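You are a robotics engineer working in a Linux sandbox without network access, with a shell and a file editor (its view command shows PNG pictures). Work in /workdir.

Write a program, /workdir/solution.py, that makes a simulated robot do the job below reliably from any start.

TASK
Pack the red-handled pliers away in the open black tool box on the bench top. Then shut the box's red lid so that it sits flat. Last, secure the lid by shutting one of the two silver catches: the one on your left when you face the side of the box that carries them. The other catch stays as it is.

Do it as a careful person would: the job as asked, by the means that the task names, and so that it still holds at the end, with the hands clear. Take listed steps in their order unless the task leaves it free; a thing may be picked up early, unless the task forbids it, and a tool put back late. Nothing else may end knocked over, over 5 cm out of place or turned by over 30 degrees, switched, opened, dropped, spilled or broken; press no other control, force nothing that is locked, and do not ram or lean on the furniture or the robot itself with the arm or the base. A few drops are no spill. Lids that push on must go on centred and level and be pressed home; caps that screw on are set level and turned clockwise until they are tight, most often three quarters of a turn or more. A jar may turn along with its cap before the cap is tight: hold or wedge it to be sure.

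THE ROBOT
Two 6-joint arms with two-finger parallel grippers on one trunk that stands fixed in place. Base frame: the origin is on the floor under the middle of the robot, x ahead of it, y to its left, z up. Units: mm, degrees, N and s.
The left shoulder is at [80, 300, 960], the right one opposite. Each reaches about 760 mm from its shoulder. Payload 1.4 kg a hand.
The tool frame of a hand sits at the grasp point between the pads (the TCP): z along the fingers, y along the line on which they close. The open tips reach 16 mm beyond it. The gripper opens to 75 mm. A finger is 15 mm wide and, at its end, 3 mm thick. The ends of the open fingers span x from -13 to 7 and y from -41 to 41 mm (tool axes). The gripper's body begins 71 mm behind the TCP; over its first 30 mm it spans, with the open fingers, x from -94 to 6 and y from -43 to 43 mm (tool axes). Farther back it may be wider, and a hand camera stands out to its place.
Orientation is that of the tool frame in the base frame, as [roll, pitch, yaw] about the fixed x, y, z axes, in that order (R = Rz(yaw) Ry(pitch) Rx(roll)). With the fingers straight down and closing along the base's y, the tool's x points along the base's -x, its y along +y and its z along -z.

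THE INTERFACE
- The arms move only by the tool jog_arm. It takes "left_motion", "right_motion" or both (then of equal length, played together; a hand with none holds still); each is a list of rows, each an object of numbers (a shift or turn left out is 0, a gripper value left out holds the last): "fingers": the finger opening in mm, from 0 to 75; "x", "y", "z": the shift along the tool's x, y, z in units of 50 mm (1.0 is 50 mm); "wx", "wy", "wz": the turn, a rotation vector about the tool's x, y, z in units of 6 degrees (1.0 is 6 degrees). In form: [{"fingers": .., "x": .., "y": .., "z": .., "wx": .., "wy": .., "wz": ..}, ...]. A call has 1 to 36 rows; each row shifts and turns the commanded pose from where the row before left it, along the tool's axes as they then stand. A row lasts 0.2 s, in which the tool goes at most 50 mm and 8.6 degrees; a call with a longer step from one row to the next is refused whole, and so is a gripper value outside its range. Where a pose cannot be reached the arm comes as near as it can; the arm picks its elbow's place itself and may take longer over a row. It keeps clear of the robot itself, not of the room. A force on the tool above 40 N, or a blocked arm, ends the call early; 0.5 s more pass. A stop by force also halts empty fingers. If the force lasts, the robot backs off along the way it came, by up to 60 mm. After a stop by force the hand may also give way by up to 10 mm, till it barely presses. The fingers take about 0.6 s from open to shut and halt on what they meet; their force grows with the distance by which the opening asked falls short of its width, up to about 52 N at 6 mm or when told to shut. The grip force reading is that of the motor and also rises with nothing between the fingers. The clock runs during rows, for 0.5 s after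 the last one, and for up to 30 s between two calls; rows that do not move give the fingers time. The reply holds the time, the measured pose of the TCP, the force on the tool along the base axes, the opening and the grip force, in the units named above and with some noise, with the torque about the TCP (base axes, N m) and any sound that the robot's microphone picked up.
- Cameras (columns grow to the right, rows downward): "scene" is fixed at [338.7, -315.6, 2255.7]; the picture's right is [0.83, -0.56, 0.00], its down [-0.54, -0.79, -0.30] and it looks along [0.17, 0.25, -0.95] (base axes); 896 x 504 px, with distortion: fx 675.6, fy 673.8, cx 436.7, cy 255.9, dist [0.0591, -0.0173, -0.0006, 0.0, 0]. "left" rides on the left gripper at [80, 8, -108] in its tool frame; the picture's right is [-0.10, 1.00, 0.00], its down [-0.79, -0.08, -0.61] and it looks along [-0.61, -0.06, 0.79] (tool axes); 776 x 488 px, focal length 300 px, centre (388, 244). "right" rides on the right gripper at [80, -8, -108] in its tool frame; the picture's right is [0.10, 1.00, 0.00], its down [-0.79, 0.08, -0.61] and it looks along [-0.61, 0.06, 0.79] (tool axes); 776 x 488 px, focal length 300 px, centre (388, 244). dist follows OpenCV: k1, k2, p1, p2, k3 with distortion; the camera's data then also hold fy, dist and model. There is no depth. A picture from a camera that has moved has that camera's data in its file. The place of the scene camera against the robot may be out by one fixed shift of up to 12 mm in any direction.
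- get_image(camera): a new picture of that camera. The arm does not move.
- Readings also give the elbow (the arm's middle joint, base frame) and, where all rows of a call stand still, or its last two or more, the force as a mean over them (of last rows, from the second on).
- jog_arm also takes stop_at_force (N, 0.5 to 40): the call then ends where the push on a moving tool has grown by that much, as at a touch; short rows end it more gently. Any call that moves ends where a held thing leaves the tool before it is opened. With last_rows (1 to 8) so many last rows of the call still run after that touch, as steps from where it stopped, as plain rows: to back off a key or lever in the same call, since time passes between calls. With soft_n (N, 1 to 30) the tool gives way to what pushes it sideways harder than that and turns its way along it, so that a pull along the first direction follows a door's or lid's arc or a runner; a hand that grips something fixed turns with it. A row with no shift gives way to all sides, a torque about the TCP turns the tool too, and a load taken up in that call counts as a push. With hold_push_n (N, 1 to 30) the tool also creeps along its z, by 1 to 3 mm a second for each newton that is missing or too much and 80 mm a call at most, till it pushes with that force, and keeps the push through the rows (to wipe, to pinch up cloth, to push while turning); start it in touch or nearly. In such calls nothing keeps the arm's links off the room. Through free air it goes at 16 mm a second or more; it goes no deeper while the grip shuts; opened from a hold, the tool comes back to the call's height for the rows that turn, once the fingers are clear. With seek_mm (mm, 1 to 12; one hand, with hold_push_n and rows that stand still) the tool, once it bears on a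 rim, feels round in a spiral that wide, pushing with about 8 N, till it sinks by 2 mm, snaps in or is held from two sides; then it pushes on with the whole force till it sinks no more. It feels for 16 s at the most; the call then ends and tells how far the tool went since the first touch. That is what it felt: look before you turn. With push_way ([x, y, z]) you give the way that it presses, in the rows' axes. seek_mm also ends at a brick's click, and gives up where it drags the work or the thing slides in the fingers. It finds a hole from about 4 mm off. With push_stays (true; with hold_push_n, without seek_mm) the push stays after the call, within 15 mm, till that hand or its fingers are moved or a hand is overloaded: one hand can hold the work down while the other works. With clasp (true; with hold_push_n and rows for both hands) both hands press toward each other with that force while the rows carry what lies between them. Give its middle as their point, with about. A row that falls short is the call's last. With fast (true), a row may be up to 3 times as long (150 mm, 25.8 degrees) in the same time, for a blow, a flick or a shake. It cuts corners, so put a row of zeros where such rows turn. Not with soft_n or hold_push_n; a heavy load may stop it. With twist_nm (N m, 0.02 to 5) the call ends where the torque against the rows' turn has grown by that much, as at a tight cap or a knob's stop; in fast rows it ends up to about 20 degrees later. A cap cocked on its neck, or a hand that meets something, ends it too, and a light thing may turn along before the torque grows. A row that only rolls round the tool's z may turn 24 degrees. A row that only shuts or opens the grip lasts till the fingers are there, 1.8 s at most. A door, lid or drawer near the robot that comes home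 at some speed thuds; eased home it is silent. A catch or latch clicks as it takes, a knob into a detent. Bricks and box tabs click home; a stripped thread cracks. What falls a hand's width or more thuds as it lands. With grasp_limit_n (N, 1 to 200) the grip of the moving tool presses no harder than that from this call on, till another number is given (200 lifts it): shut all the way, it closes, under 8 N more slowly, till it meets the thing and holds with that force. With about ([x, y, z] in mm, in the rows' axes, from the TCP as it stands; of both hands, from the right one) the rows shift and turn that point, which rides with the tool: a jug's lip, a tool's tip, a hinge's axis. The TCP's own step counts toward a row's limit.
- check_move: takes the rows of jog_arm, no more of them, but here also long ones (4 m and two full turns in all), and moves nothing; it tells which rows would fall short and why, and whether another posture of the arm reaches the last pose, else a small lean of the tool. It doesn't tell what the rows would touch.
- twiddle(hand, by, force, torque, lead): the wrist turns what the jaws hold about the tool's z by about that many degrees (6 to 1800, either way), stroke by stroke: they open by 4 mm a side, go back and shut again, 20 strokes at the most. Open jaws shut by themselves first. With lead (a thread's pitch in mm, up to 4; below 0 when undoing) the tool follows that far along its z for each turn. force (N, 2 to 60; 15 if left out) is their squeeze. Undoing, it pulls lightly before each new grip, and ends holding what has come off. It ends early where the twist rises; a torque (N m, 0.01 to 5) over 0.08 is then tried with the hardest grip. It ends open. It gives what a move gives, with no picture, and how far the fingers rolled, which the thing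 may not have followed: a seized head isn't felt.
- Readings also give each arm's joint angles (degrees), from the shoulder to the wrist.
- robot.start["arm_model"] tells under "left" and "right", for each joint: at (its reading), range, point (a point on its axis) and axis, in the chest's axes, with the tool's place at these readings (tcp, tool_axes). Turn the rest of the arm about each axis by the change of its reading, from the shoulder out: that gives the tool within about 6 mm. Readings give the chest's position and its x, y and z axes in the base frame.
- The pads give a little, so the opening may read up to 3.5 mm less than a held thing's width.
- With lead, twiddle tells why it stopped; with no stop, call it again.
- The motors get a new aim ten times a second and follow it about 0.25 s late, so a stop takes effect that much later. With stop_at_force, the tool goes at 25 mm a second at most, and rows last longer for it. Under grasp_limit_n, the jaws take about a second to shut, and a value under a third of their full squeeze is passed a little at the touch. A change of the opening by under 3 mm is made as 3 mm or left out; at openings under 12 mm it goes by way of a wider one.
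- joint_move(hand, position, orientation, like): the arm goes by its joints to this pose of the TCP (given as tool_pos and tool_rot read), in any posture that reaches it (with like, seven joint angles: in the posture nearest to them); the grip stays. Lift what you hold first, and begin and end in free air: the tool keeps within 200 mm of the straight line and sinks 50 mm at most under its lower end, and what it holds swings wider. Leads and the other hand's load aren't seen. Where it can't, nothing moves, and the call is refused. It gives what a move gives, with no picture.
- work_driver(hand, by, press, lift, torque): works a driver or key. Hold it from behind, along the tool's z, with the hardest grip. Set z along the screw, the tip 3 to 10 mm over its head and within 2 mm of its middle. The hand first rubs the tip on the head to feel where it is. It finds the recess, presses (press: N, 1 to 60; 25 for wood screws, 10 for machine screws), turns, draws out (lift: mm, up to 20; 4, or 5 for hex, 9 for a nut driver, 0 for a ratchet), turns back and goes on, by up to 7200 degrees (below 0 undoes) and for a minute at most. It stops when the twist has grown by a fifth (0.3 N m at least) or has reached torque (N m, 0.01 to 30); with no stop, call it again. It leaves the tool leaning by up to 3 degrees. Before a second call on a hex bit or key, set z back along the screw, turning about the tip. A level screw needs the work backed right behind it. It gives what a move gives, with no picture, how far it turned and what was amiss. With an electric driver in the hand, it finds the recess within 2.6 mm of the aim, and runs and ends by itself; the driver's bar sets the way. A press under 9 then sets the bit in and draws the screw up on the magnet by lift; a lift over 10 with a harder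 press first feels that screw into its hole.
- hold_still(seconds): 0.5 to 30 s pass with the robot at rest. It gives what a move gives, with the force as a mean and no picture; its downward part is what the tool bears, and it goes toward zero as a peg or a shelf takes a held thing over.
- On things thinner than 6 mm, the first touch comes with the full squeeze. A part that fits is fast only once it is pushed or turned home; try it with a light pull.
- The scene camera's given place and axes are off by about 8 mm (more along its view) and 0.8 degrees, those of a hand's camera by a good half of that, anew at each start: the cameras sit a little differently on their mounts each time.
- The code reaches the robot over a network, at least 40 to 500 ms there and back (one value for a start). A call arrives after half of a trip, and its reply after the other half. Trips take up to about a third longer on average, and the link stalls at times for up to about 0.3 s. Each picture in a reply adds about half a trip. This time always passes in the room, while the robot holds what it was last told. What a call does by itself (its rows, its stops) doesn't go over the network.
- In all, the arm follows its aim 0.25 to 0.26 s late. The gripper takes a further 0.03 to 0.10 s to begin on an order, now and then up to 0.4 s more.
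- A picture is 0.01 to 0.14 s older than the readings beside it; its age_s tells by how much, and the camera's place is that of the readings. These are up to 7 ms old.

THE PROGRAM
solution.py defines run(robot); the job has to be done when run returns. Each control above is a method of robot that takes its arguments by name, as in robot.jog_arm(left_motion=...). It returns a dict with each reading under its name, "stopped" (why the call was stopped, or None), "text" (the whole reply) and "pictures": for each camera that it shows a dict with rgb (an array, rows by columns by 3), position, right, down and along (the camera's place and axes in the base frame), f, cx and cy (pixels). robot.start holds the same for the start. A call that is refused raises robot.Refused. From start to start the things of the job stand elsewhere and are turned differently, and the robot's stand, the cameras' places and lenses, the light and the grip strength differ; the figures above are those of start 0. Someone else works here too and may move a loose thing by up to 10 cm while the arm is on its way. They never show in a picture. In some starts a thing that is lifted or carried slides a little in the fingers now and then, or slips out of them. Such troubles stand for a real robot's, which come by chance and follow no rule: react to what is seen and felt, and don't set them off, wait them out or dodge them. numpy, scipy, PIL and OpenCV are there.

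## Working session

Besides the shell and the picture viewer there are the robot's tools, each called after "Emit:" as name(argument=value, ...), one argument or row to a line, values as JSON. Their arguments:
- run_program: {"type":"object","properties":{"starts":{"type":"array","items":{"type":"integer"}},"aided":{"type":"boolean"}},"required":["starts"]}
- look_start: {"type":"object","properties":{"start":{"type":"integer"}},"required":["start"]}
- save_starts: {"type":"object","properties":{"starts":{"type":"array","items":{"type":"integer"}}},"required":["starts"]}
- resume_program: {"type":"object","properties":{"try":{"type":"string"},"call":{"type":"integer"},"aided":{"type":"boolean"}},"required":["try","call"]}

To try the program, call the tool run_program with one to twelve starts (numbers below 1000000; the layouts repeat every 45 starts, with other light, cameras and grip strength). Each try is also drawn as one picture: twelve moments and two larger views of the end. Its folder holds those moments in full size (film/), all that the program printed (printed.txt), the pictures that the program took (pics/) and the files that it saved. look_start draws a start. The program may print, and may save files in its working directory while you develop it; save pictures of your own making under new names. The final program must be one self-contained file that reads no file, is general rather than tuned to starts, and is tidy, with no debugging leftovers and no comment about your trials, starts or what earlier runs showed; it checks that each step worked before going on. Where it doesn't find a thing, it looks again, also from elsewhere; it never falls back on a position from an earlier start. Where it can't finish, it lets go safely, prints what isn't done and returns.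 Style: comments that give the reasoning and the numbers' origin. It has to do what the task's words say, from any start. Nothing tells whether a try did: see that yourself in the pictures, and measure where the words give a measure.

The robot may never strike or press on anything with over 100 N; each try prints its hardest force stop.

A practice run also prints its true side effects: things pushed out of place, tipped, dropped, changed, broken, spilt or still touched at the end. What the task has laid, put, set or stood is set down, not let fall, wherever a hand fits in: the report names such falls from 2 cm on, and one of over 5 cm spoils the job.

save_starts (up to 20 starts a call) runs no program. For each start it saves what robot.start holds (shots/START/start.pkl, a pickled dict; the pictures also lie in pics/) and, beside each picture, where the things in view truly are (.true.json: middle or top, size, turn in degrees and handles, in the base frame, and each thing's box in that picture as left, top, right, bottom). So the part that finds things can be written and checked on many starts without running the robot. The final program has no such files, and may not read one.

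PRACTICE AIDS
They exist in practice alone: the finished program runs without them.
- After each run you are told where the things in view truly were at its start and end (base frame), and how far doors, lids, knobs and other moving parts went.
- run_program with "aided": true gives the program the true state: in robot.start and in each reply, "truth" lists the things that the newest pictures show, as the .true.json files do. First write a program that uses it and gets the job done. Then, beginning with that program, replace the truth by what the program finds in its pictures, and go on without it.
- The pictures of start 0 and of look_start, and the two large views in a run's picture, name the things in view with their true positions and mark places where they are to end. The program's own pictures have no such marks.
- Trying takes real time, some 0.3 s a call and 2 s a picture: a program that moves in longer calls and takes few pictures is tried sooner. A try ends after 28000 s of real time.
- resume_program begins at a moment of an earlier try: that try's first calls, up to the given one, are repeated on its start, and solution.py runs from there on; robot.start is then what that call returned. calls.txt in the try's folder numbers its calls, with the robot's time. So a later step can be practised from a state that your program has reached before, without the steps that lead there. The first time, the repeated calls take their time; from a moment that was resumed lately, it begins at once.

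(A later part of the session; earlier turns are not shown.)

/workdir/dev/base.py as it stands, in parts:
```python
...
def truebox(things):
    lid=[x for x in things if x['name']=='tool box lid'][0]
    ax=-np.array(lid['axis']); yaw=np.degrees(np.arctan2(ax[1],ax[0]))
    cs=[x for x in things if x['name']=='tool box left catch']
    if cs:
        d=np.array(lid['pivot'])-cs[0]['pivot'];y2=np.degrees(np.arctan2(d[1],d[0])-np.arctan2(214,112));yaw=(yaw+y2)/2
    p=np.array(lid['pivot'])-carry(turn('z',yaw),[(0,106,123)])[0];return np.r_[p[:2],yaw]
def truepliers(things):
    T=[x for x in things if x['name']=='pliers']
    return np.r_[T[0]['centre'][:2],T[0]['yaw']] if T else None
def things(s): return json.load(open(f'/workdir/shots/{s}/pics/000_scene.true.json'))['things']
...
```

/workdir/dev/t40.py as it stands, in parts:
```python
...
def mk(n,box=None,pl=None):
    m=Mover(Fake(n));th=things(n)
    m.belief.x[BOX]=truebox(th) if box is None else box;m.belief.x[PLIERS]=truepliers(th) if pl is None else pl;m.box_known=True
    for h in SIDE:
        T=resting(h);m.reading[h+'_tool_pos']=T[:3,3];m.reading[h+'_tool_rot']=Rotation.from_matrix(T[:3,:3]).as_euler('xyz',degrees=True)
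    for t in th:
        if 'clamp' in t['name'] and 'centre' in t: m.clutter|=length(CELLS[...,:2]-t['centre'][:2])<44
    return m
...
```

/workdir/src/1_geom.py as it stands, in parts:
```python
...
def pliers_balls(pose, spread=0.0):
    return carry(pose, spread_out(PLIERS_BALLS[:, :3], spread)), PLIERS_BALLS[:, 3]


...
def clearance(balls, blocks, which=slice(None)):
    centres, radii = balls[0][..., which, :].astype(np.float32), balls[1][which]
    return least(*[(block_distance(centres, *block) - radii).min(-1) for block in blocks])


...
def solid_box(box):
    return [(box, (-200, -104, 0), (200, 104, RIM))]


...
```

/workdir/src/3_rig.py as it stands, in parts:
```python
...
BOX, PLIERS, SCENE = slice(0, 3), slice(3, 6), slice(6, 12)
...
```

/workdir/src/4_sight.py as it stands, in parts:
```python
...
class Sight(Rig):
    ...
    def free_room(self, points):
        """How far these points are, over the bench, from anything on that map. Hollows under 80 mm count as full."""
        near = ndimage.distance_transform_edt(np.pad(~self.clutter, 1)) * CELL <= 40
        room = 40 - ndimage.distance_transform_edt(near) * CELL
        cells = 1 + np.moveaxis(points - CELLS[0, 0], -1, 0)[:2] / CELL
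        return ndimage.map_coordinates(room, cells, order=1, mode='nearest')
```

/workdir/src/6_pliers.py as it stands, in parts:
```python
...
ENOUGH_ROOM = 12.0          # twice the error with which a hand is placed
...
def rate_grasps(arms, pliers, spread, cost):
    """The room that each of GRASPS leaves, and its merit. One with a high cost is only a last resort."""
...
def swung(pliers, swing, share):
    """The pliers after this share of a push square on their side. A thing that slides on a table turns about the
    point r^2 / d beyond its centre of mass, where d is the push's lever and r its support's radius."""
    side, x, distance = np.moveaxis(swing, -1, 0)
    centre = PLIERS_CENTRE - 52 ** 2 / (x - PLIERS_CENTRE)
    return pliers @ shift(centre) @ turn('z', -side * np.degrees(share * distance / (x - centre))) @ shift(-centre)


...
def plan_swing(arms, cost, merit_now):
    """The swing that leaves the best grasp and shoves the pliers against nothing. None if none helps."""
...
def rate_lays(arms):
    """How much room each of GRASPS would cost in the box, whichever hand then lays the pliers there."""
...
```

```bash
cd /workdir && cat src/4_sight.py src/5_moves.py src/8_run.py
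```

```text
# ---------------------------------------------------------------- finding the things

CELL = 4.0      # of a map of the bench within the right arm's reach, at the height of flat things
CELLS = np.array([[(x, y, BENCH + 6) for y in np.arange(-760, 200, CELL)] for x in np.arange(420, 920, CELL)])


def first_of_the_best(tries):
    """Of (match, belief) pairs that fit about equally well, the earliest, which assumes the least change."""
    most = max(match.found for match, _ in tries)
    return next(pair for pair in tries if pair[0].found >= 0.92 * most)


class Sight(Rig):
    """Keeps track of the box, the pliers and what lies about them."""

    def __init__(self, robot):
        super().__init__(robot)
        self.lid, self.box_known = LID_OPEN, False
        self.spread, self.pliers_known = 0.0, False
        self.clutter = np.zeros(CELLS.shape[:2], bool)

    @property
    def box(self):
        return box_pose(self.belief.x)

    @property
    def pliers(self):
        return lying(self.belief.x[PLIERS], BENCH + PLIERS_HEIGHT)

    def box_blocks(self):
        return (body_blocks(self.box) + lid_block(self.box, self.lid) + lid_fittings(self.box, self.lid)
                + catch_block(self.box, LEFT_CATCH) + catch_block(self.box, RIGHT_CATCH))

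    def look(self, camera):
        """Take a picture, and bring the belief up to date by the box's outline in it."""
        view = self.picture(camera)
        tries = [self.match_box(view, self.belief)] if self.box_known else []
        if not tries or (tries[0][0].seen > 60 and tries[0][0].share < 0.55):
            # Not where it was, or not seen yet. A place elsewhere has to fit clearly better.
            tries += [self.match_box(view, self.belief.reset(BOX, place, (25, 25, 7)))
                      for place in self.box_guesses(view)]
        scores = [match.found * (1.3 if self.box_known and i == 0 else 1) for i, (match, _) in enumerate(tries)]
        view.has_box = False
        if tries:
            match, belief = tries[int(np.argmax(scores))]
            if match.found >= 25 and match.share >= 0.5:
                self.belief, self.box_known, view.has_box = belief, True, True
                view.pose = view.pose_for(belief.x)
        return view

    def box_stayed(self, hand):
        """A last look before the hand closes in. It refines the box's place; False if someone has moved the box."""
        ends = [(-200, 0, 0), (200, 0, 0)]
        before = carry(self.box, ends)
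        if not self.look(hand).has_box:
            self.look('scene')
        return length(carry(self.box, ends) - before).max() < 20

    def match_box(self, view, belief, lid=None):
        return belief.observe(view, lambda eye: box_outline(eye, self.lid if lid is None else lid),
                              lambda x: inverse(view.pose_for(x)) @ box_pose(x), (1.0, 0.2), 5)

    def fit_lid(self, camera):
        """Take a picture, and settle which of these angles the lid stands at: shut, ajar or open."""
        view = self.picture(camera)
        tries = [self.match_box(view, self.belief, lid) + (lid,) for lid in (0, 6, 12, LID_OPEN)]
        match, belief, lid = max(tries, key=lambda t: t[0].quality)
        if match.found < 40 or match.share < 0.55:
            return False
        self.belief, self.lid = belief, lid
        return True

    def box_guesses(self, view):
        """Places to try, from the large red patches: one of them is the lid."""
        lid_middle = carry(lid_frame(self.lid), [(0, 0, RIM + 35)])[0]
        for patch in red_patches(view)[:2]:
            x, y, _ = np.median(view.on_level(patch, BENCH + lid_middle[2]), 0)
            if len(patch) > 1500 and 400 < x < 1000 and abs(y) < 560:
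                for yaw in range(-54, 55, 18):
                    yield (*((x, y) - carry(turn('z', yaw), [lid_middle])[0, :2]), yaw)

    def match_pliers(self, view, belief, pose, slack, spread):
        """As Belief.observe, for pliers at pose(x) that stand open by about so much; the match tells by how much."""
        match, belief = belief.observe(view, pliers_outline, lambda x: inverse(view.pose_for(x)) @ pose(x), slack, 3,
                                       self.box_blocks(), lambda d, points: spread_out(points, spread + 5 * d[..., 6]))
        match.spread = max(0.0, spread + 5 * match.d[6])
        match.good = match.found >= 35 and match.share > 0.62
        return match, belief

    def pliers_guesses(self, view, height, inside):
        """Places and spreads to try, from each red patch that may be a handle."""
        lid = (self.box @ lid_frame(self.lid), (-212, -125, RIM - 12), (212, 116, LID_TOP + 12))
        for patch in red_patches(view):
            spots = view.on_level(patch, height)
            spots = spots[~behind(view.pose[:3, 3], spots, *lid)]
            if len(spots) < 0.7 * len(patch):
                continue
            x, y, _ = middle = (np.percentile(spots, 5, 0) + np.percentile(spots, 95, 0)) / 2
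            in_box = block_distance(middle[None], *solid_box(self.box)[0])[0] < 0
            if in_box == inside and 440 < x < 950 and -750 < y < 450:
                # Its long axis gives that handle's direction, but not its sign, nor which handle it is.
                axis = np.linalg.eigh(np.cov(spots[:, :2].T))[1][:, 1]
                guesses = []
                for flip, side, spread in itertools.product((0, 180), (-1, 1), (0, 24)):
                    yaw = np.degrees(np.arctan2(axis[1], axis[0])) + flip + side * (spread / 2 + 3)
                    handle = spread_out(np.array([(-35, 19 * side, 0)]), spread)
                    guesses.append(((*carry(lying((x, y, yaw), 0), -handle)[0, :2], yaw), spread))
                yield guesses

    def find_pliers(self, view, inside=False):
        """Search a view for the pliers, lying on the bench or else inside the box."""
        height = BENCH + PLIERS_HEIGHT + inside * BOX_FLOOR

        def attempt(belief, spread):
            return self.match_pliers(view, belief, lambda x: lying(x[PLIERS], height), (1.0, 0.5), spread)

        tries = []
        if self.pliers_known and not inside:
            tries.append(attempt(self.belief.loosen(PLIERS, (4, 4, 2)), self.spread))
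            match = tries[0][0]     # where they are expected, less will do: from close by only part of them shows
            match.good = match.found >= 25 and match.share > 0.5
        for guesses in itertools.islice(self.pliers_guesses(view, height, inside), 4):
            if any(match.good and match.share > 0.8 for match, _ in tries):
                break
            tries += [attempt(self.belief.reset(PLIERS, place, (12, 12, 6)), spread) for place, spread in guesses]
        tries = [(match, belief) for match, belief in tries if match.good]
        if tries:
            match, self.belief = first_of_the_best(tries)
            self.spread, self.pliers_known = match.spread, True
            view.pose = view.pose_for(self.belief.x)
            self.note_clutter(view)
        return bool(tries)

    def note_clutter(self, view):
        """Map the sharp edges on the bench: those of other things, and its own. Stains and shadows are softer."""
        light, square = np.log(view.rgb + 15), np.ones((5, 5), np.uint8)
        sharp = (cv2.dilate(light, square) - cv2.erode(light, square)).max(-1) > 0.24
        hidden = cv2.dilate(view.hidden, square, iterations=10) > 0
        eye, points = view.pose[:3, 3], CELLS.reshape(-1, 3)
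        pixels = view.project(points)
        seen = view.shows(pixels) & (sample(hidden[None], 0, pixels.round()) == 0) & (unit(eye - points)[:, 2] > 0.6)
        for frame, low, high in self.box_blocks() + solid_box(self.box):
            seen &= ~behind(eye, points, frame, np.subtract(low, 15), np.add(high, 15))
        self.clutter.flat[seen] = sample(sharp[None], 0, pixels[seen].round())
        self.clutter.flat[length(points[:, None] - pliers_balls(self.pliers, self.spread)[0]).min(1) < 22] = False

    def free_room(self, points):
        """How far these points are, over the bench, from anything on that map. Hollows under 80 mm count as full."""
        near = ndimage.distance_transform_edt(np.pad(~self.clutter, 1)) * CELL <= 40
        room = 40 - ndimage.distance_transform_edt(near) * CELL
        cells = 1 + np.moveaxis(points - CELLS[0, 0], -1, 0)[:2] / CELL
        return ndimage.map_coordinates(room, cells, order=1, mode='nearest')


# ---------------------------------------------------------------- moving about

def pointing(place, heading, tilt, roll=0.0):
    """A tool pose whose fingers lean from straight down toward a heading."""
    attitude = turn('z', heading) @ turn('y', -np.asarray(tilt)) @ DOWN @ turn('z', roll)
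    return shift(*np.moveaxis(place, -1, 0)) @ attitude


def resting(hand):
    """Drawn back from the bench, out of the other arm's way and the scene camera's."""
    return pointing(np.array([270, 340.0 * SIDE[hand], 1010]), 10 * SIDE[hand], 10)


class Mover(Sight):
    """Plans and drives collision-free moves."""

    def obstacles(self, hand):
        """All that a hand passes at a distance: flat things on the bench count as a 20 mm layer."""
        other = OTHER[hand]
        return (bench_block(20) + room_blocks(self.box) + self.box_blocks() + self.arm(other).blocks(self.angles(other))
                + ([(self.tool(other) @ self.load[other], (-88, -28, -8), (88, 28, 8))] if self.holds(other) else []))

    def balls(self, hand, q):
        return self.arm(hand).balls(q, self.opening(hand), self.load[hand])

    def over_bench(self, hand, q):
        """How far in from the bench's edge the carried pliers are, so that a slip would not take them to the floor."""
        return (self.arm(hand).tool(q) @ self.load[hand])[..., 0, 3] - BENCH_EDGE if self.holds(hand) else np.inf

    def over_box(self, hand, q):
        """How far the carried pliers would be from the box, should they swing down in the fingers."""
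        if not self.holds(hand):
            return np.inf
        tool = self.arm(hand).tool(q)
        (centres, radii), grip = pliers_balls(tool @ self.load[hand]), tool[..., None, :3, 3]
        ways = [unit(unit(centres - grip) - (0, 0, down)) for down in (0.6, 1.5, 9)]
        reach = length(centres - grip)[..., None]
        return least(*[clearance((grip + reach * way, radii), solid_box(self.box)) for way in ways])

    def route(self, hand, goal, blocks):
        """A path of joint angles: straight, or bent as little as keeps 35 mm clear (less near its ends)."""
        start, t = self.angles(hand), np.linspace(0, 1, 21)[:, None]

        def path(bends):
            aside = (1 - t) * bends[..., None, :6] + t * bends[..., None, 6:]
            return start + t * (goal - start) + 3 * t * (1 - t) * aside

        def rooms(bends):
            q = path(bends)
            return np.stack(np.broadcast_arrays(least(clearance(self.balls(hand, q), blocks), 35 + joint_room(q)),
                                                20 + self.over_bench(hand, q) / 3, 25 + self.over_box(hand, q)), -1)

        def score(bends):       # the arm's own clearance counts most
            return np.minimum((rooms(bends) - wanted).min(-2), 0) @ (1, 0.7, 0.3) - 0.06 * length(bends)

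        bends = np.zeros(12)
        straight = rooms(bends)
        wanted = least(35, straight[0] - 2 + 120 * t, straight[-1] - 2 + 120 * t[::-1])
        if (straight < wanted).any():
            reach = np.tile([50, 70, 70, 70, 50, 50], 2)
            bends, _ = maximise(score, -reach, reach, 120, 12)
            if (rooms(bends) < np.minimum(wanted - 2, 15))[:, :2].any():
                raise Trouble('the %s arm has no clear way' % hand)
        return path(bends)

    def travel(self, hand, tool, pace=35):
        """Through free air to a pose. A slip in either hand stops the robot, but is no reason not to go on."""
        for _ in range(3):
            if self.astray[hand]:
                self.fix_aim(hand)
            self.bias[hand] = np.zeros(6)
            path = self.route(hand, self.arm(hand).joints(tool), self.obstacles(hand))
            self.follow(hand, path[1:], pace)
            if self.distance(hand, tool) < 25:
                return
            if self.reading['stopped'] and 'left the tool' not in self.reading['stopped']:
                break
            self.lose_aim(hand)
        raise Trouble('the %s arm was stopped on its way' % hand)

    def parked(self, hand):
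        return self.distance(hand, resting(hand)) < 40

    def park(self, hand):
        if not self.parked(hand) and not self.holds(hand):
            self.travel(hand, resting(hand))

    def lift_off(self, hand):
        """Ease a push, then draw the fingers back along themselves."""
        clear = self.tool(hand) @ shift(z=-50)
        for _ in range(3):      # the robot stops once if it takes the lid for a held thing that slips
            if self.follow(hand, [self.angles(hand)], 12) and self.line(hand, clear):
                break

    def face(self, hand, target, eye, roll=0.0):
        """Bring the hand's camera as near to eye as is safe, so that a point shows above the fingers in its picture."""
        arm, blocks = self.arm(hand), self.obstacles(hand)

        def score(q):
            camera = arm.tool(q) @ self.mount[hand]
            sight = unit(carry(inverse(camera), [target])[..., 0, :])
            room = clearance(self.balls(hand, q), blocks)
            return (4 * np.minimum(room - 50, 0) - length(camera[..., :3, 3] - eye)
                    - 400 * length(sight - unit(np.array([0, -0.36, 1]))) - 0.5 * np.abs(q[..., 5] - roll))

        q, _ = maximise(score, (-60, -30, 35, -70, 25, -100), (75, 90, 150, 75, 155, 100), 150)
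        self.travel(hand, arm.tool(q))

    def view_from(self, hand, target, eye, roll=0.0):
        self.face(hand, target, eye, roll)
        return self.look(hand)

    def find_box(self):
        self.look('scene')
        for hand in SIDE:       # a wrist may start right beside the open lid, so it draws back more than it rises
            self.line(hand, shift(x=-70, z=40) @ self.tool(hand), 25)
        for _ in range(3):
            if self.look('scene').has_box:
                return
            for hand in SIDE:
                self.line(hand, resting(hand), 25)
                if self.look(hand).has_box:
                    return
        raise Trouble('the tool box was not found')

    def survey(self):
        """Look the scene over afresh, with both arms out of the picture."""
        for hand in SIDE:
            self.park(hand)
        self.belief = self.belief.loosen(BOX, (8, 8, 2))
        return self.look('scene')

    def calibrate(self, hand):
        """Views of the box from several sides, with the wrist turned differently, give the arm's errors."""
        self.grip(hand, OPEN)
        middle, side = carry(self.box, [(-40, 40, 110)])[0], SIDE[hand]
        eyes = [(340, 260 * side, 1200), (400, middle[1] + 80 * side, 1260), (480, middle[1] + 400 * side, 1180)]
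        before, views = self.belief, []
        for round_ in range(3):
            views += [self.view_from(hand, middle, np.add(eye, (-40 * round_, 0, 40 * round_)), roll * (-1) ** round_)
                      for eye, roll in zip(eyes, (0, 40, -40))]
            # Go through them again, the clearest first, so that no doubtful one misleads the rest.
            self.belief = before
            mounted, left = self.learn_mount(hand, views), list(views)
            while left:
                tries = [self.match_box(view, self.belief) + (view,) for view in left]
                match, belief, view = max(tries, key=lambda t: t[0].found * t[0].share ** 3)
                if match.found < 40 or match.share < 0.6:
                    break
                self.belief = belief
                left.remove(view)
            if len(views) - len(left) >= 3 and (mounted or round_ == 2):
                return
        raise Trouble("the %s hand's camera does not find the tool box" % hand)


# ---------------------------------------------------------------- the job

def get_ready(arms):
    arms.find_box()
    for hand in SIDE:
        arms.park(OTHER[hand])
        arms.calibrate(hand)


def stand_clear(arms):
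    """Draw back from whatever the hands are at, the one that pushes first. A hand with the pliers keeps them."""
    for hand in ('right', 'left'):
        if not arms.parked(hand) and not arms.holds(hand):
            if arms.reading[hand + '_grip_force'] > 5 and arms.opening(hand) > 9:
                arms.grip(hand, OPEN)
            arms.lift_off(hand)
    for hand in ('right', 'left'):
        arms.park(hand)


def attempt(arms, step, *more):
    """Carry out a step; what went wrong, if anything."""
    try:
        step(arms, *more)
    except (Trouble, arms.robot.Refused) as trouble:
        return str(trouble)


STEPS = [(get_ready, 'finding the tool box'), (pack_pliers, 'packing the pliers'),
         (shut_lid, 'shutting the lid'), (shut_catch, 'shutting the left catch')]


def run(robot):
    arms = Mover(robot)
    for i, (step, _) in enumerate(STEPS):
        for _ in range(4):      # each step takes up its work from whatever state it finds
            trouble = attempt(arms, step)
            if not trouble:
                break
            if arms.box_known:
                attempt(arms, stand_clear)
                attempt(arms, Mover.survey)
        else:
            print('Not done: %s; %s.' % (', '.join(name for _, name in STEPS[i:]), trouble))
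            break
    for hand in filter(arms.holds, SIDE):
        if attempt(arms, put_back, hand) and arms.holds(hand):
            print('The %s hand still has the pliers, as it found no place to set them down.' % hand)
    if arms.box_known and attempt(arms, stand_clear):
        print('The hands are not drawn back.')
```

```bash
cd /workdir && cat src/7_lid.py; echo ------; cat dev/t40.py; echo ------; cat dev/t42.py
```

```text
# ---------------------------------------------------------------- the lid

LID_DEPTH, RAMP = LID_TOP - RIM, 23.0       # on a steeper ramp the lid slides off by itself


def lid_grip(box, plan, angle, back=0.0, ramp=0.0, opening=LID_DEPTH):
    """The tool astride the lid's near end: one pad on its top, one under its rim, the tips 19 mm in.

    The carry bar would be out of reach when the box is turned to the right."""
    y, first, last = np.moveaxis(plan, -1, 0)
    swing = last + (first - last) * angle / LID_OPEN
    return (box @ lid_frame(angle) @ shift(-199, y, RIM) @ turn('y', ramp) @ shift(3 - back, 0, opening / 2)
            @ turn('z', swing) @ turn('y', 90) @ turn('z', 90))


def plan_lid(arm, box):
    others = bench_block(20) + room_blocks(box) + catch_block(box, LEFT_CATCH)

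    def score(plan):
        rooms = []
        for angle, *rest in [(LID_OPEN, 55), (LID_OPEN,), (80,), (55,), (25,), (5, 0, RAMP, OPEN), (5, 45, RAMP, OPEN)]:
            q, room = arm.reach(lid_grip(box, plan, angle, *rest))
            balls = arm.balls(q, OPEN)
            rooms += [room, clearance(balls, others),
                      clearance(balls, lid_block(box, angle) + body_blocks(box), BEYOND_FINGERS)]
        return np.minimum(least(*rooms), 35) - 0.1 * np.abs(plan[:, 1:]).sum(1) - 0.05 * np.abs(plan[:, 0] + 50)

    return maximise(score, (-65, -40, -40), (-10, 40, 40), 150)[0]


def take_lid(arms):
    plan = plan_lid(arms.arm('left'), arms.box)
    arms.grip('left', OPEN)
    arms.travel('left', lid_grip(arms.box, plan, LID_OPEN, 55))
    if not arms.box_stayed('left'):
        raise Trouble('the box was moved')
    arms.place('left', lid_grip(arms.box, plan, LID_OPEN, 35))
    arms.line('left', lid_grip(arms.box, plan, LID_OPEN))
    if abs(arms.grip('left', 0, 10) - LID_DEPTH) > 9:
        raise Trouble('the hand got no hold on the lid')
    return plan


def lid_load(box, angle):
    """The force that bears the lid at that grip, going by the arm's sag under it. It is in balance at 70 degrees."""
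    return 3.2 * np.cos(np.radians(np.asarray(angle)[..., None] + 20)) * (box @ lid_frame(angle))[..., :3, 2]


def lower_lid(arms, plan):
    """Lead the lid down until the lower finger is just above the rim, and draw that finger out.

    A level pad grips so well that it would drag the box along. Pitched down, it is a ramp."""
    angles = np.linspace(LID_OPEN, 22, 17)
    path, loads = arms.arm('left').joints(lid_grip(arms.box, plan, angles)), lid_load(arms.box, angles)
    for _ in range(3):      # after a stop, on from where the hand has got to
        reached = length(path - arms.angles('left')).argmin()
        if arms.follow('left', path[reached:], 12, loads[reached:]) or arms.opening('left') < 10:
            break
    if arms.opening('left') < 10 or length(path - arms.angles('left')).argmin() < len(path) - 3:
        raise Trouble('the lid could not be led down')
    arms.grip('left', OPEN)
    for angle in (10, 13, 16):      # the lid's weight bends the fingers down by 2 or 3 degrees of these
        arms.line('left', lid_grip(arms.box, plan, angle, 0, RAMP, OPEN), 8, lid_load(arms.box, angle))
        arms.settle('left', lid_grip(arms.box, plan, angle, 0, RAMP, OPEN), 4)
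        arms.line('left', lid_grip(arms.box, plan, angle, 45, RAMP, OPEN), 8, lid_load(arms.box, angle))
        if arms.grip('left', 0, 10) < 10:       # the fingers meet: they are out
            arms.lid = 0
            return
        arms.grip('left', OPEN)
    raise Trouble('a finger does not come out from under the lid')


def see_lid(arms):
    """Find out whether the lid is shut, ajar or open, by which outline fits a close view of the box's near end."""
    arms.belief = arms.belief.loosen(BOX, (8, 8, 2))
    for eye in ((-420, 120, 330), (-380, 260, 300), (-400, 0, 400)):
        arms.view_from('left', *carry(arms.box, [(-130, 0, 120), eye]))
        if arms.fit_lid('left'):
            return arms.lid
    raise Trouble('the lid cannot be made out')


def shut_lid(arms):
    if see_lid(arms) == LID_OPEN:
        lower_lid(arms, take_lid(arms))
        see_lid(arms)
    if arms.lid != 0:
        raise Trouble('the lid does not lie flat')
    arms.clicked = False        # only what is heard from now on can be the catch


# ---------------------------------------------------------------- the catch
# The catch takes up to 40 N to click home, but the box slides under a few. So the left hand
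# pushes back just as hard from behind, and a little downward, which adds to the bench's friction.

HOLD_WAY, SEAT_PUSH, SEAT_OPENING = np.array([0, -0.87, -0.5]), np.array([0, -2.0, -4.0]), 50.0
CATCH_TAB = 63.0        # from the pivot; the catch ends at 70
MOST_PUSH = 34.0        # the robot stops at a reading of 40 N, and the joints' friction adds to that


def shut_box_blocks(box):
    return bench_block(20) + room_blocks(box) + body_blocks(box) + lid_block(box, 0)


def seat(box, plan):
    """The tool astride the lid's back edge, one fingertip on its top and one on its back, where neither can slip."""
    x, slant, lean = np.moveaxis(plan, -1, 0)
    half, angle = SEAT_OPENING / 2, np.radians(slant)
    between_tips = shift(x, HINGE[0] - half * np.cos(angle), LID_TOP - half * np.sin(angle))
    return box @ between_tips @ turn('x', -slant) @ turn('y', -lean) @ DOWN @ shift(z=-16)


def plan_hold(arm, box):
    """A stiff posture for the left hand, about opposite the catch."""
    others, force = shut_box_blocks(box) + lid_fittings(box, 0), MOST_PUSH * box[:3, :3] @ HOLD_WAY

    def score(plan):
        rooms = []
        for back in (45, 0):
            q, room = arm.reach(seat(box, plan) @ shift(z=-back))
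            balls = arm.balls(q, SEAT_OPENING)
            rooms += [room - 5, clearance(balls, others, BEYOND_FINGERS),
                      20 + 2 * clearance(balls, others, BEYOND_TIPS)]
        bend = arm.give(q, force)
        return least(*rooms, 15 + joint_room(q + bend), 20) - 0.5 * length(bend) - 0.1 * np.abs(plan[:, 0] - LEFT_CATCH)

    return maximise(score, (-170, 25, -20), (-100, 50, 65), 200)[0]


def hold_box(arms):
    plan = plan_hold(arms.arm('left'), arms.box)
    arms.grip('left', SEAT_OPENING)
    arms.travel('left', seat(arms.box, plan) @ shift(z=-45))
    if not arms.box_stayed('left'):
        raise Trouble('the box was moved')
    arms.place('left', seat(arms.box, plan) @ shift(z=-10), 3)
    arms.line('left', seat(arms.box, plan), 8, arms.box[:3, :3] @ SEAT_PUSH)
    if length(difference(seat(arms.box, plan), arms.tool('left'))[1:3]) > 15:
        raise Trouble('the lid is not felt where it would lie if it were flat')


def catch_touch(box, plan, angle, depth=0.0, radius=46.0):
    """The tool with its shut fingertips on the catch's outer face, while that stands at this angle."""
    heading, tilt, roll, last_heading, last_tilt = np.moveaxis(plan, -1, 0)
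    share = np.clip(angle / CATCH_OPEN, 0, 1)
    place = carry(catch_frame(LEFT_CATCH, angle), [(0, depth - 15 - TIP_RADIUS, radius)])[0]
    tip = pointing(place, last_heading + share * (heading - last_heading), last_tilt + share * (tilt - last_tilt), roll)
    return box @ tip @ inverse(TIP)


def plan_catch(arm, box, others):
    def score(plan):
        rooms = []
        for angle, depth, back in [(90, -20, 60), (90, -20, 0), (60, 0, 0), (30, 0, 0), (0, 0, 50), (0, 0, 0)]:
            q, room = arm.reach(catch_touch(box, plan, angle, depth) @ shift(z=-back))
            balls = arm.balls(q, 0)
            rooms += [room, 10 + clearance(balls, others),
                      10 + 2 * clearance(balls, catch_block(box, LEFT_CATCH, angle), BEYOND_TIPS)]
        bend = arm.give(q, MOST_PUSH * box[:3, 1])
        square_on = catch_touch(box, plan, 0)[:, :3, 2] @ box[:3, 1]
        return least(*rooms, 15 + joint_room(q + bend), 25) + 40 * square_on - length(bend)

    # The camera can stand out to either side of the hand, and the two cases lie far apart.
    tries = [maximise(score, (50, 50, roll - 90, 30, 50), (100, 95, roll + 90, 100, 95), 120) for roll in (-90, 90)]
    return max(tries, key=lambda found: found[1])[0]


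def raise_catch(arms, plan):
    """From below, the right fingertips swing the catch up against its keeper. Its pivot's friction keeps it there."""
    arms.grip('right', 0)
    arms.travel('right', catch_touch(arms.box, plan, CATCH_OPEN, -20) @ shift(z=-60))
    arms.look('right')
    arms.line('right', catch_touch(arms.box, plan, CATCH_OPEN, -20))
    arc = np.stack([catch_touch(arms.box, plan, angle) for angle in np.linspace(CATCH_OPEN, 4, 13)])
    arms.follow('right', arms.arm('right').joints(arc), 8)
    arms.line('right', catch_touch(arms.box, plan, 4, -14))


def press_catch(arms, plan):
    """Push on the catch's free end, harder each time, until it clicks."""
    way, touch, aim = arms.box[:3, 1], catch_touch(arms.box, plan, 4, -3, CATCH_TAB), CATCH_TAB
    for _ in range(4):      # leverage counts, so a touch that comes out low or high is made again
        arms.line('right', catch_touch(arms.box, plan, 4, -16, aim))
        arms.line('right', catch_touch(arms.box, plan, 4, -3, aim), 5, 1.5 * way)
        miss = (touch - arms.tool('right'))[2, 3]
        if abs(miss) < 2.5:
            break
        aim += 0.8 * miss
    arms.follow('right', [arms.angles('right')], 8, 5 * way)
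    for push in (15, 21, MOST_PUSH):
        if arms.clicked or arms.distance('right', touch) > 25:
            break
        if not arms.squeeze({'left': arms.box[:3, :3] @ (push * HOLD_WAY - SEAT_PUSH), 'right': (push - 5) * way}):
            break


def shut_catch(arms):
    if not arms.clicked:
        hold_box(arms)
        others = shut_box_blocks(arms.box) + catch_block(arms.box, RIGHT_CATCH)
        plan = plan_catch(arms.arm('right'), arms.box, others + arms.arm('left').blocks(arms.angles('left')))
        raise_catch(arms, plan)
        press_catch(arms, plan)
    if not arms.clicked:
        raise Trouble('the catch did not click home')
------
# offline policy test: nudges -> grasp -> lay
exec(open('/workdir/dev/base.py').read())
def mk(n,box=None,pl=None):
    m=Mover(Fake(n));th=things(n)
    m.belief.x[BOX]=truebox(th) if box is None else box;m.belief.x[PLIERS]=truepliers(th) if pl is None else pl;m.box_known=True
    for h in SIDE:
        T=resting(h);m.reading[h+'_tool_pos']=T[:3,3];m.reading[h+'_tool_rot']=Rotation.from_matrix(T[:3,:3]).as_euler('xyz',degrees=True)
    for t in th:
        if 'clamp' in t['name'] and 'centre' in t: m.clutter|=length(CELLS[...,:2]-t['centre'][:2])<44
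    return m
def policy(m):
    out=[];cost=rate_lays(m)
    for it in range(8):
        room,merit=rate_grasps(m,m.pliers,m.spread,cost)
        sw=plan_swing(m,cost,merit.max()) if room.max()<ENOUGH_ROOM else None
        if not sw: break
        a=swung(m.pliers,sw[0],1);m.belief.x[PLIERS]=(*a[:2,3],np.degrees(np.arctan2(a[1,0],a[0,0])))
        out.append(f'[{room.max():.0f}] sw{sw[0].astype(int).tolist()}{sw[1].astype(int).tolist()}')
    g=GRASPS[merit.argmax()];out.append(f'grasp{g.astype(int).tolist()} r={room[merit.argmax()]:.0f}')
    m.load['right']=inverse(grasp(*g[:3]));t=time.time();r=plan_lay(m,'right',m.load['right'],box_floor(m))[1];t1=time.time()
    out.append(f'R={r:.0f}')
    if r<ENOUGH_ROOM:
        l,giver,face,taking=plan_handover(m,m.load['right']);out.append(f'L={l:.0f} f{face} at{giver[:3,3].astype(int).tolist()} ({t1-t:.1f},{time.time()-t1:.1f}s)')
    return ' '.join(out)
if __name__=='__main__':
  for n in map(int,sys.argv[1:]):
    m=mk(n);print(n,m.belief.x[BOX].astype(int),m.belief.x[PLIERS].astype(int),policy(m),flush=True)
------
__name__='x';exec(open('/workdir/dev/t40.py').read())
rng=np.random.default_rng(int(sys.argv[1]));N=int(sys.argv[2])
for i in range(N):
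    n=int(rng.integers(30));th=things(n);box=truebox(th)+rng.normal(size=3)*(8,15,4)
    while 1:
        # as the layouts: beside the catches
        pl=np.array([rng.uniform(578,762),rng.uniform(-445,-70),rng.uniform(-180,180)])
        m=mk(n,box,pl);m.clutter[:]=False;c=pliers_balls(m.pliers)
        d=(inverse(m.box)@m.pliers)[1,3]
        if clearance(c,solid_box(m.box))>35 and -470<d<-215: break
    print(n,m.belief.x[BOX].astype(int),m.belief.x[PLIERS].astype(int),policy(m),flush=True)
```

```bash
cd /workdir && cat > dev/t70.py <<'EOF'
# share of displaced placements for which the policy ends with a feasible grasp
__name__='x';exec(open('/workdir/dev/t40.py').read())
import pickle
rng=np.random.default_rng(int(sys.argv[1]));N=int(sys.argv[2])
costs={}
def pol(m,cost):
    out=[]
    for it in range(8):
        room,merit=rate_grasps(m,m.pliers,m.spread,cost)
        sw=plan_swing(m,cost,merit.max()) if room.max()<ENOUGH_ROOM else None
        if not sw: break
        a=swung(m.pliers,sw[0],1);m.belief.x[PLIERS]=(*a[:2,3],np.degrees(np.arctan2(a[1,0],a[0,0])))
        if sw[0][1]<0: m.spread=0.
        out.append(f'[{room.max():.0f}] sw{sw[0].astype(int).tolist()}{sw[1].astype(int).tolist()}')
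    return room.max(),out
cases=[]
for i in range(N):
    n=int(rng.integers(30));th=things(n);box=truebox(th);p0=np.array(truepliers(th),float)
    while 1:
        a=rng.uniform(0,2*np.pi);d=rng.uniform(50,100)
        pl=p0+(d*np.cos(a),d*np.sin(a),rng.uniform(-75,75));spread=rng.choice([0,rng.uniform(0,26)])
        m=mk(n,box,pl);m.spread=float(spread);c=pliers_balls(m.pliers,m.spread)
        if clearance(c,solid_box(m.box))>2 and pl[0]>540 and (m.free_room(c[0])-c[1]).min()>0: break
    if n not in costs: costs[n]=rate_lays(m)
    r,out=pol(m,costs[n])
    cases.append((n,box,pl,spread,r,len(out)))
    print(n,np.array(box).astype(int),pl.astype(int),int(spread),'gap %.0f'%clearance(c,solid_box(m.box)),'ROOM %.0f'%r,'FAIL' if r<3 else '',' '.join(out),flush=True)
pickle.dump(cases,open('/tmp/t70_%s.pkl'%sys.argv[1],'wb'))
EOF
cat dev/base.py | head -40
(timeout 550 python3 dev/t70.py 1 150 > /tmp/t70_1.txt 2>&1 &) ; timeout 550 python3 dev/t70.py 2 150 > /tmp/t70_2.txt 2>&1; sleep 5; cat /tmp/t70_?.txt | wc -l; grep -c FAIL /tmp/t70_?.txt; grep FAIL /tmp/t70_?.txt | cut -c1-200
```

```text
import glob,os,pickle,json,time,sys
for _f in sorted(glob.glob('/workdir/src/*.py')): exec(compile(open(_f).read(),_f,'exec'))
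np.set_printoptions(precision=1,suppress=True,linewidth=200)
def truebox(things):
    lid=[x for x in things if x['name']=='tool box lid'][0]
    ax=-np.array(lid['axis']); yaw=np.degrees(np.arctan2(ax[1],ax[0]))
    cs=[x for x in things if x['name']=='tool box left catch']
    if cs:
        d=np.array(lid['pivot'])-cs[0]['pivot'];y2=np.degrees(np.arctan2(d[1],d[0])-np.arctan2(214,112));yaw=(yaw+y2)/2
    p=np.array(lid['pivot'])-carry(turn('z',yaw),[(0,106,123)])[0];return np.r_[p[:2],yaw]
def truepliers(things):
    T=[x for x in things if x['name']=='pliers']
    return np.r_[T[0]['centre'][:2],T[0]['yaw']] if T else None
def things(s): return json.load(open(f'/workdir/shots/{s}/pics/000_scene.true.json'))['things']
def wrap(d): d=np.array(d,float);d[2]=(d[2]+180)%360-180;return d
class Fake:
    def __init__(s,n):
        s.start=pickle.load(open(f'/workdir/shots/{n}/start.pkl','rb'));s.start['truth']=things(n);s.start.setdefault('stopped',None);s.start.setdefault('text','');s.n=0
    def __getattr__(s,k):
        def f(**kw):
            s.n+=1;return s.start
        return f
def overlay(view,match,sc=1):
    im=cv2.resize((255*(view.rgb[...,::-1]/255.)**.75).astype(np.uint8),None,fx=sc,fy=sc,interpolation=cv2.INTER_CUBIC)
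    hid=cv2.resize(view.hidden,None,fx=sc,fy=sc,interpolation=cv2.INTER_NEAREST)>0;im[hid]=im[hid]*.7+(60,0,0)
    P,o,k=match.visible()
    if len(P):
        P=match.bend(match.d,P);u=view.pixels(carry(match.place(match.d),P));n=unit(view.pixels(carry(match.place(match.d),P+o))-u);off,st=match.edges(u,n,k,2)
        for a,b,c in zip(u,off,st): cv2.circle(im,tuple((((a+.5)*sc-.5)*16).astype(int).tolist()),20,(0,255,0) if abs(b)<1.6 and c>.15 else (255,0,255) if c>.15 else (0,255,255),-1,cv2.LINE_AA,4)
    return im
def load_pic(path):
    p=json.load(open(path[:-4]+'.json'));p['rgb']=cv2.imread(path)[...,::-1].copy();return p
class Replay:
    def __init__(s): s.pic=None
    def get_image(s,camera): return dict(pictures={camera:s.pic})
def load_state(run):
    f=sorted(glob.glob(f'/workdir/runs/{run}/state_*.pkl'))[0];d,x,c,extra=pickle.load(open(f,'rb'))
    m=Mover.__new__(Mover);m.spread=0.;m.pliers_known=False;m.clutter=np.zeros(CELLS.shape[:2],bool);m.__dict__.update(d);m.belief=Belief(x,c);m.robot=Replay();return m
def load_view(m,path,opening=None):
    cam=path[:-4].split('_')[-1];m.robot.pic=p=load_pic(path)
300
/tmp/t70_1.txt:20
/tmp/t70_2.txt:25
/tmp/t70_1.txt:24 [684 -37   4] [ 777 -505   88] 0 gap 284 ROOM -663 FAIL 
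/tmp/t70_1.txt:19 [682 130  21] [ 792 -279   69] 0 gap 251 ROOM -573 FAIL 
/tmp/t70_1.txt:1 [708 163   2] [670 -11 -27] 0 gap 5 ROOM -30 FAIL [-185] sw[-1, 60, 20][0, 57, 65] [-93] sw[-1, 36, 40][0, 57, 65]
/tmp/t70_1.txt:4 [660 -19   0] [ 791 -266   97] 3 gap 58 ROOM -634 FAIL [-712] sw[1, -46, 20][0, 53, -90]
/tmp/t70_1.txt:24 [684 -37   4] [ 787 -421  156] 19 gap 237 ROOM -5 FAIL [-100] sw[-1, 36, 40][0, 48, 90] [-94] sw[1, 8, 95][18, 53, -90] [-74] sw[1, 60, 20][0, 48, -45] [-66] sw[-1, 8, 95][0, 53, 90]
/tmp/t70_1.txt:8 [696 152   1] [ 812 -220 -111] 0 gap 183 ROOM -523 FAIL 
/tmp/t70_1.txt:1 [708 163   2] [754  -7  29] 0 gap 24 ROOM -187 FAIL 
/tmp/t70_1.txt:27 [685 169  -8] [ 769 -211   -3] 0 gap 236 ROOM -31 FAIL [-39] sw[1, -22, 20][0, 48, -90]
/tmp/t70_1.txt:2 [691 -43   9] [ 715 -190   27] 22 gap 6 ROOM -9 FAIL [-39] sw[-1, -66, 20][35, 53, 65] [-14] sw[-1, -66, 20][35, 53, 90]
/tmp/t70_1.txt:20 [690 -35  18] [ 705 -236    3] 0 gap 45 ROOM -11 FAIL 
/tmp/t70_1.txt:7 [716  65  -9] [ 822 -285  192] 0 gap 173 ROOM -198 FAIL 
/tmp/t70_1.txt:23 [678 -34  -3] [ 815 -311  195] 18 gap 94 ROOM -168 FAIL [-174] sw[1, 60, 40][0, 48, -90]
/tmp/t70_1.txt:23 [678 -34  -3] [ 821 -200  195] 0 gap 6 ROOM -218 FAIL 
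/tmp/t70_1.txt:17 [694 159 -17] [ 802 -289  -17] 0 gap 264 ROOM -134 FAIL [-166] sw[1, -46, 20][18, 48, -90]
/tmp/t70_1.txt:15 [710  -2   0] [ 697 -152 -188] 0 gap 23 ROOM -15 FAIL 
/tmp/t70_1.txt:4 [660 -19   0] [ 817 -243   55] 0 gap 48 ROOM -493 FAIL 
/tmp/t70_1.txt:23 [678 -34  -3] [ 790 -220  152] 22 gap 28 ROOM -158 FAIL 
/tmp/t70_1.txt:1 [708 163   2] [697  14  18] 13 gap 11 ROOM -26 FAIL 
/tmp/t70_1.txt:17 [694 159 -17] [ 839 -246  120] 0 gap 180 ROOM -620 FAIL 
/tmp/t70_1.txt:2 [691 -43   9] [ 669 -191   17] 9 gap 9 ROOM -9 FAIL [-11] sw[-1, -66, 20][0, 53, 65]
/tmp/t70_2.txt:2 [691 -43   9] [ 676 -238   43] 0 gap 34 ROOM 3 FAIL [-9] sw[1, -46, 20][35, 48, 90]
/tmp/t70_2.txt:24 [684 -37   4] [ 808 -450   59] 0 gap 245 ROOM -714 FAIL 
/tmp/t70_2.txt:24 [684 -37   4] [ 809 -375  153] 0 gap 194 ROOM -153 FAIL [-173] sw[-1, 60, 20][0, 48, 90]
/tmp/t70_2.txt:24 [684 -37   4] [ 782 -403   21] 0 gap 237 ROOM -68 FAIL [-179] sw[-1, -46, 40][18, 48, -90]
/tmp/t70_2.txt:19 [682 130  21] [ 820 -214  143] 0 gap 194 ROOM -339 FAIL 
/tmp/t70_2.txt:24 [684 -37   4] [ 815 -486   63] 0 gap 279 ROOM -816 FAIL 
/tmp/t70_2.txt:7 [716  65  -9] [ 806 -361  108] 20 gap 224 ROOM -551 FAIL 
/tmp/t70_2.txt:23 [678 -34  -3] [ 797 -304  107] 0 gap 76 ROOM -578 FAIL 
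/tmp/t70_2.txt:24 [684 -37   4] [ 792 -472   36] 23 gap 283 ROOM -444 FAIL 
/tmp/t70_2.txt:7 [716  65  -9] [ 796 -224  105] 14 gap 89 ROOM -709 FAIL 
/tmp/t70_2.txt:2 [691 -43   9] [ 688 -223   -9] 5 gap 15 ROOM -15 FAIL 
/tmp/t70_2.txt:19 [682 130  21] [ 802 -257   59] 14 gap 242 ROOM -490 FAIL 
/tmp/t70_2.txt:8 [696 152   1] [731 -86 -66] 1 gap 46 ROOM -536 FAIL [-587] sw[-1, 60, 20][18, 53, -65]
/tmp/t70_2.txt:1 [708 163   2] [702   0  -9] 0 gap 15 ROOM -135 FAIL 
/tmp/t70_2.txt:17 [694 159 -17] [ 770 -186  110] 17 gap 131 ROOM -532 FAIL [-611] sw[1, -22, 20][18, 48, -90]
/tmp/t70_2.txt:18 [680  65 -30] [ 776 -286  -15] 13 gap 125 ROOM -31 FAIL [-60] sw[1, -46, 20][0, 48, 65] [-35] sw[1, 8, 20][0, 53, 90]
/tmp/t70_2.txt:23 [678 -34  -3] [ 787 -230  211] 0 gap 14 ROOM -49 FAIL [-105] sw[1, 60, 20][0, 48, -65] [-64] sw[1, 36, 20][18, 48, -65] [-57] sw[1, 8, 20][18, 53, -90] [-52] sw[1, 60, 20][35, 48, -4
/tmp/t70_2.txt:7 [716  65  -9] [ 819 -341  177] 0 gap 247 ROOM -194 FAIL [-206] sw[1, 60, 20][0, 48, -90]
/tmp/t70_2.txt:4 [660 -19   0] [ 820 -287   42] 0 gap 104 ROOM -392 FAIL 
/tmp/t70_2.txt:1 [708 163   2] [ 745 -100  -50] 7 gap 74 ROOM -456 FAIL [-495] sw[-1, 36, 20][18, 53, -90]
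/tmp/t70_2.txt:23 [678 -34  -3] [ 831 -216  182] 24 gap 15 ROOM -253 FAIL [-257] sw[-1, 60, 20][35, 57, -65]
/tmp/t70_2.txt:17 [694 159 -17] [ 802 -204  112] 17 gap 140 ROOM -657 FAIL 
/tmp/t70_2.txt:24 [684 -37   4] [ 794 -390   29] 0 gap 215 ROOM -102 FAIL [-270] sw[-1, -66, 65][18, 48, -90]
/tmp/t70_2.txt:19 [682 130  21] [ 810 -234   82] 24 gap 203 ROOM -723 FAIL 
/tmp/t70_2.txt:19 [682 130  21] [ 812 -204  184] 0 gap 224 ROOM -183 FAIL [-190] sw[-1, 60, 20][0, 48, -90]
```

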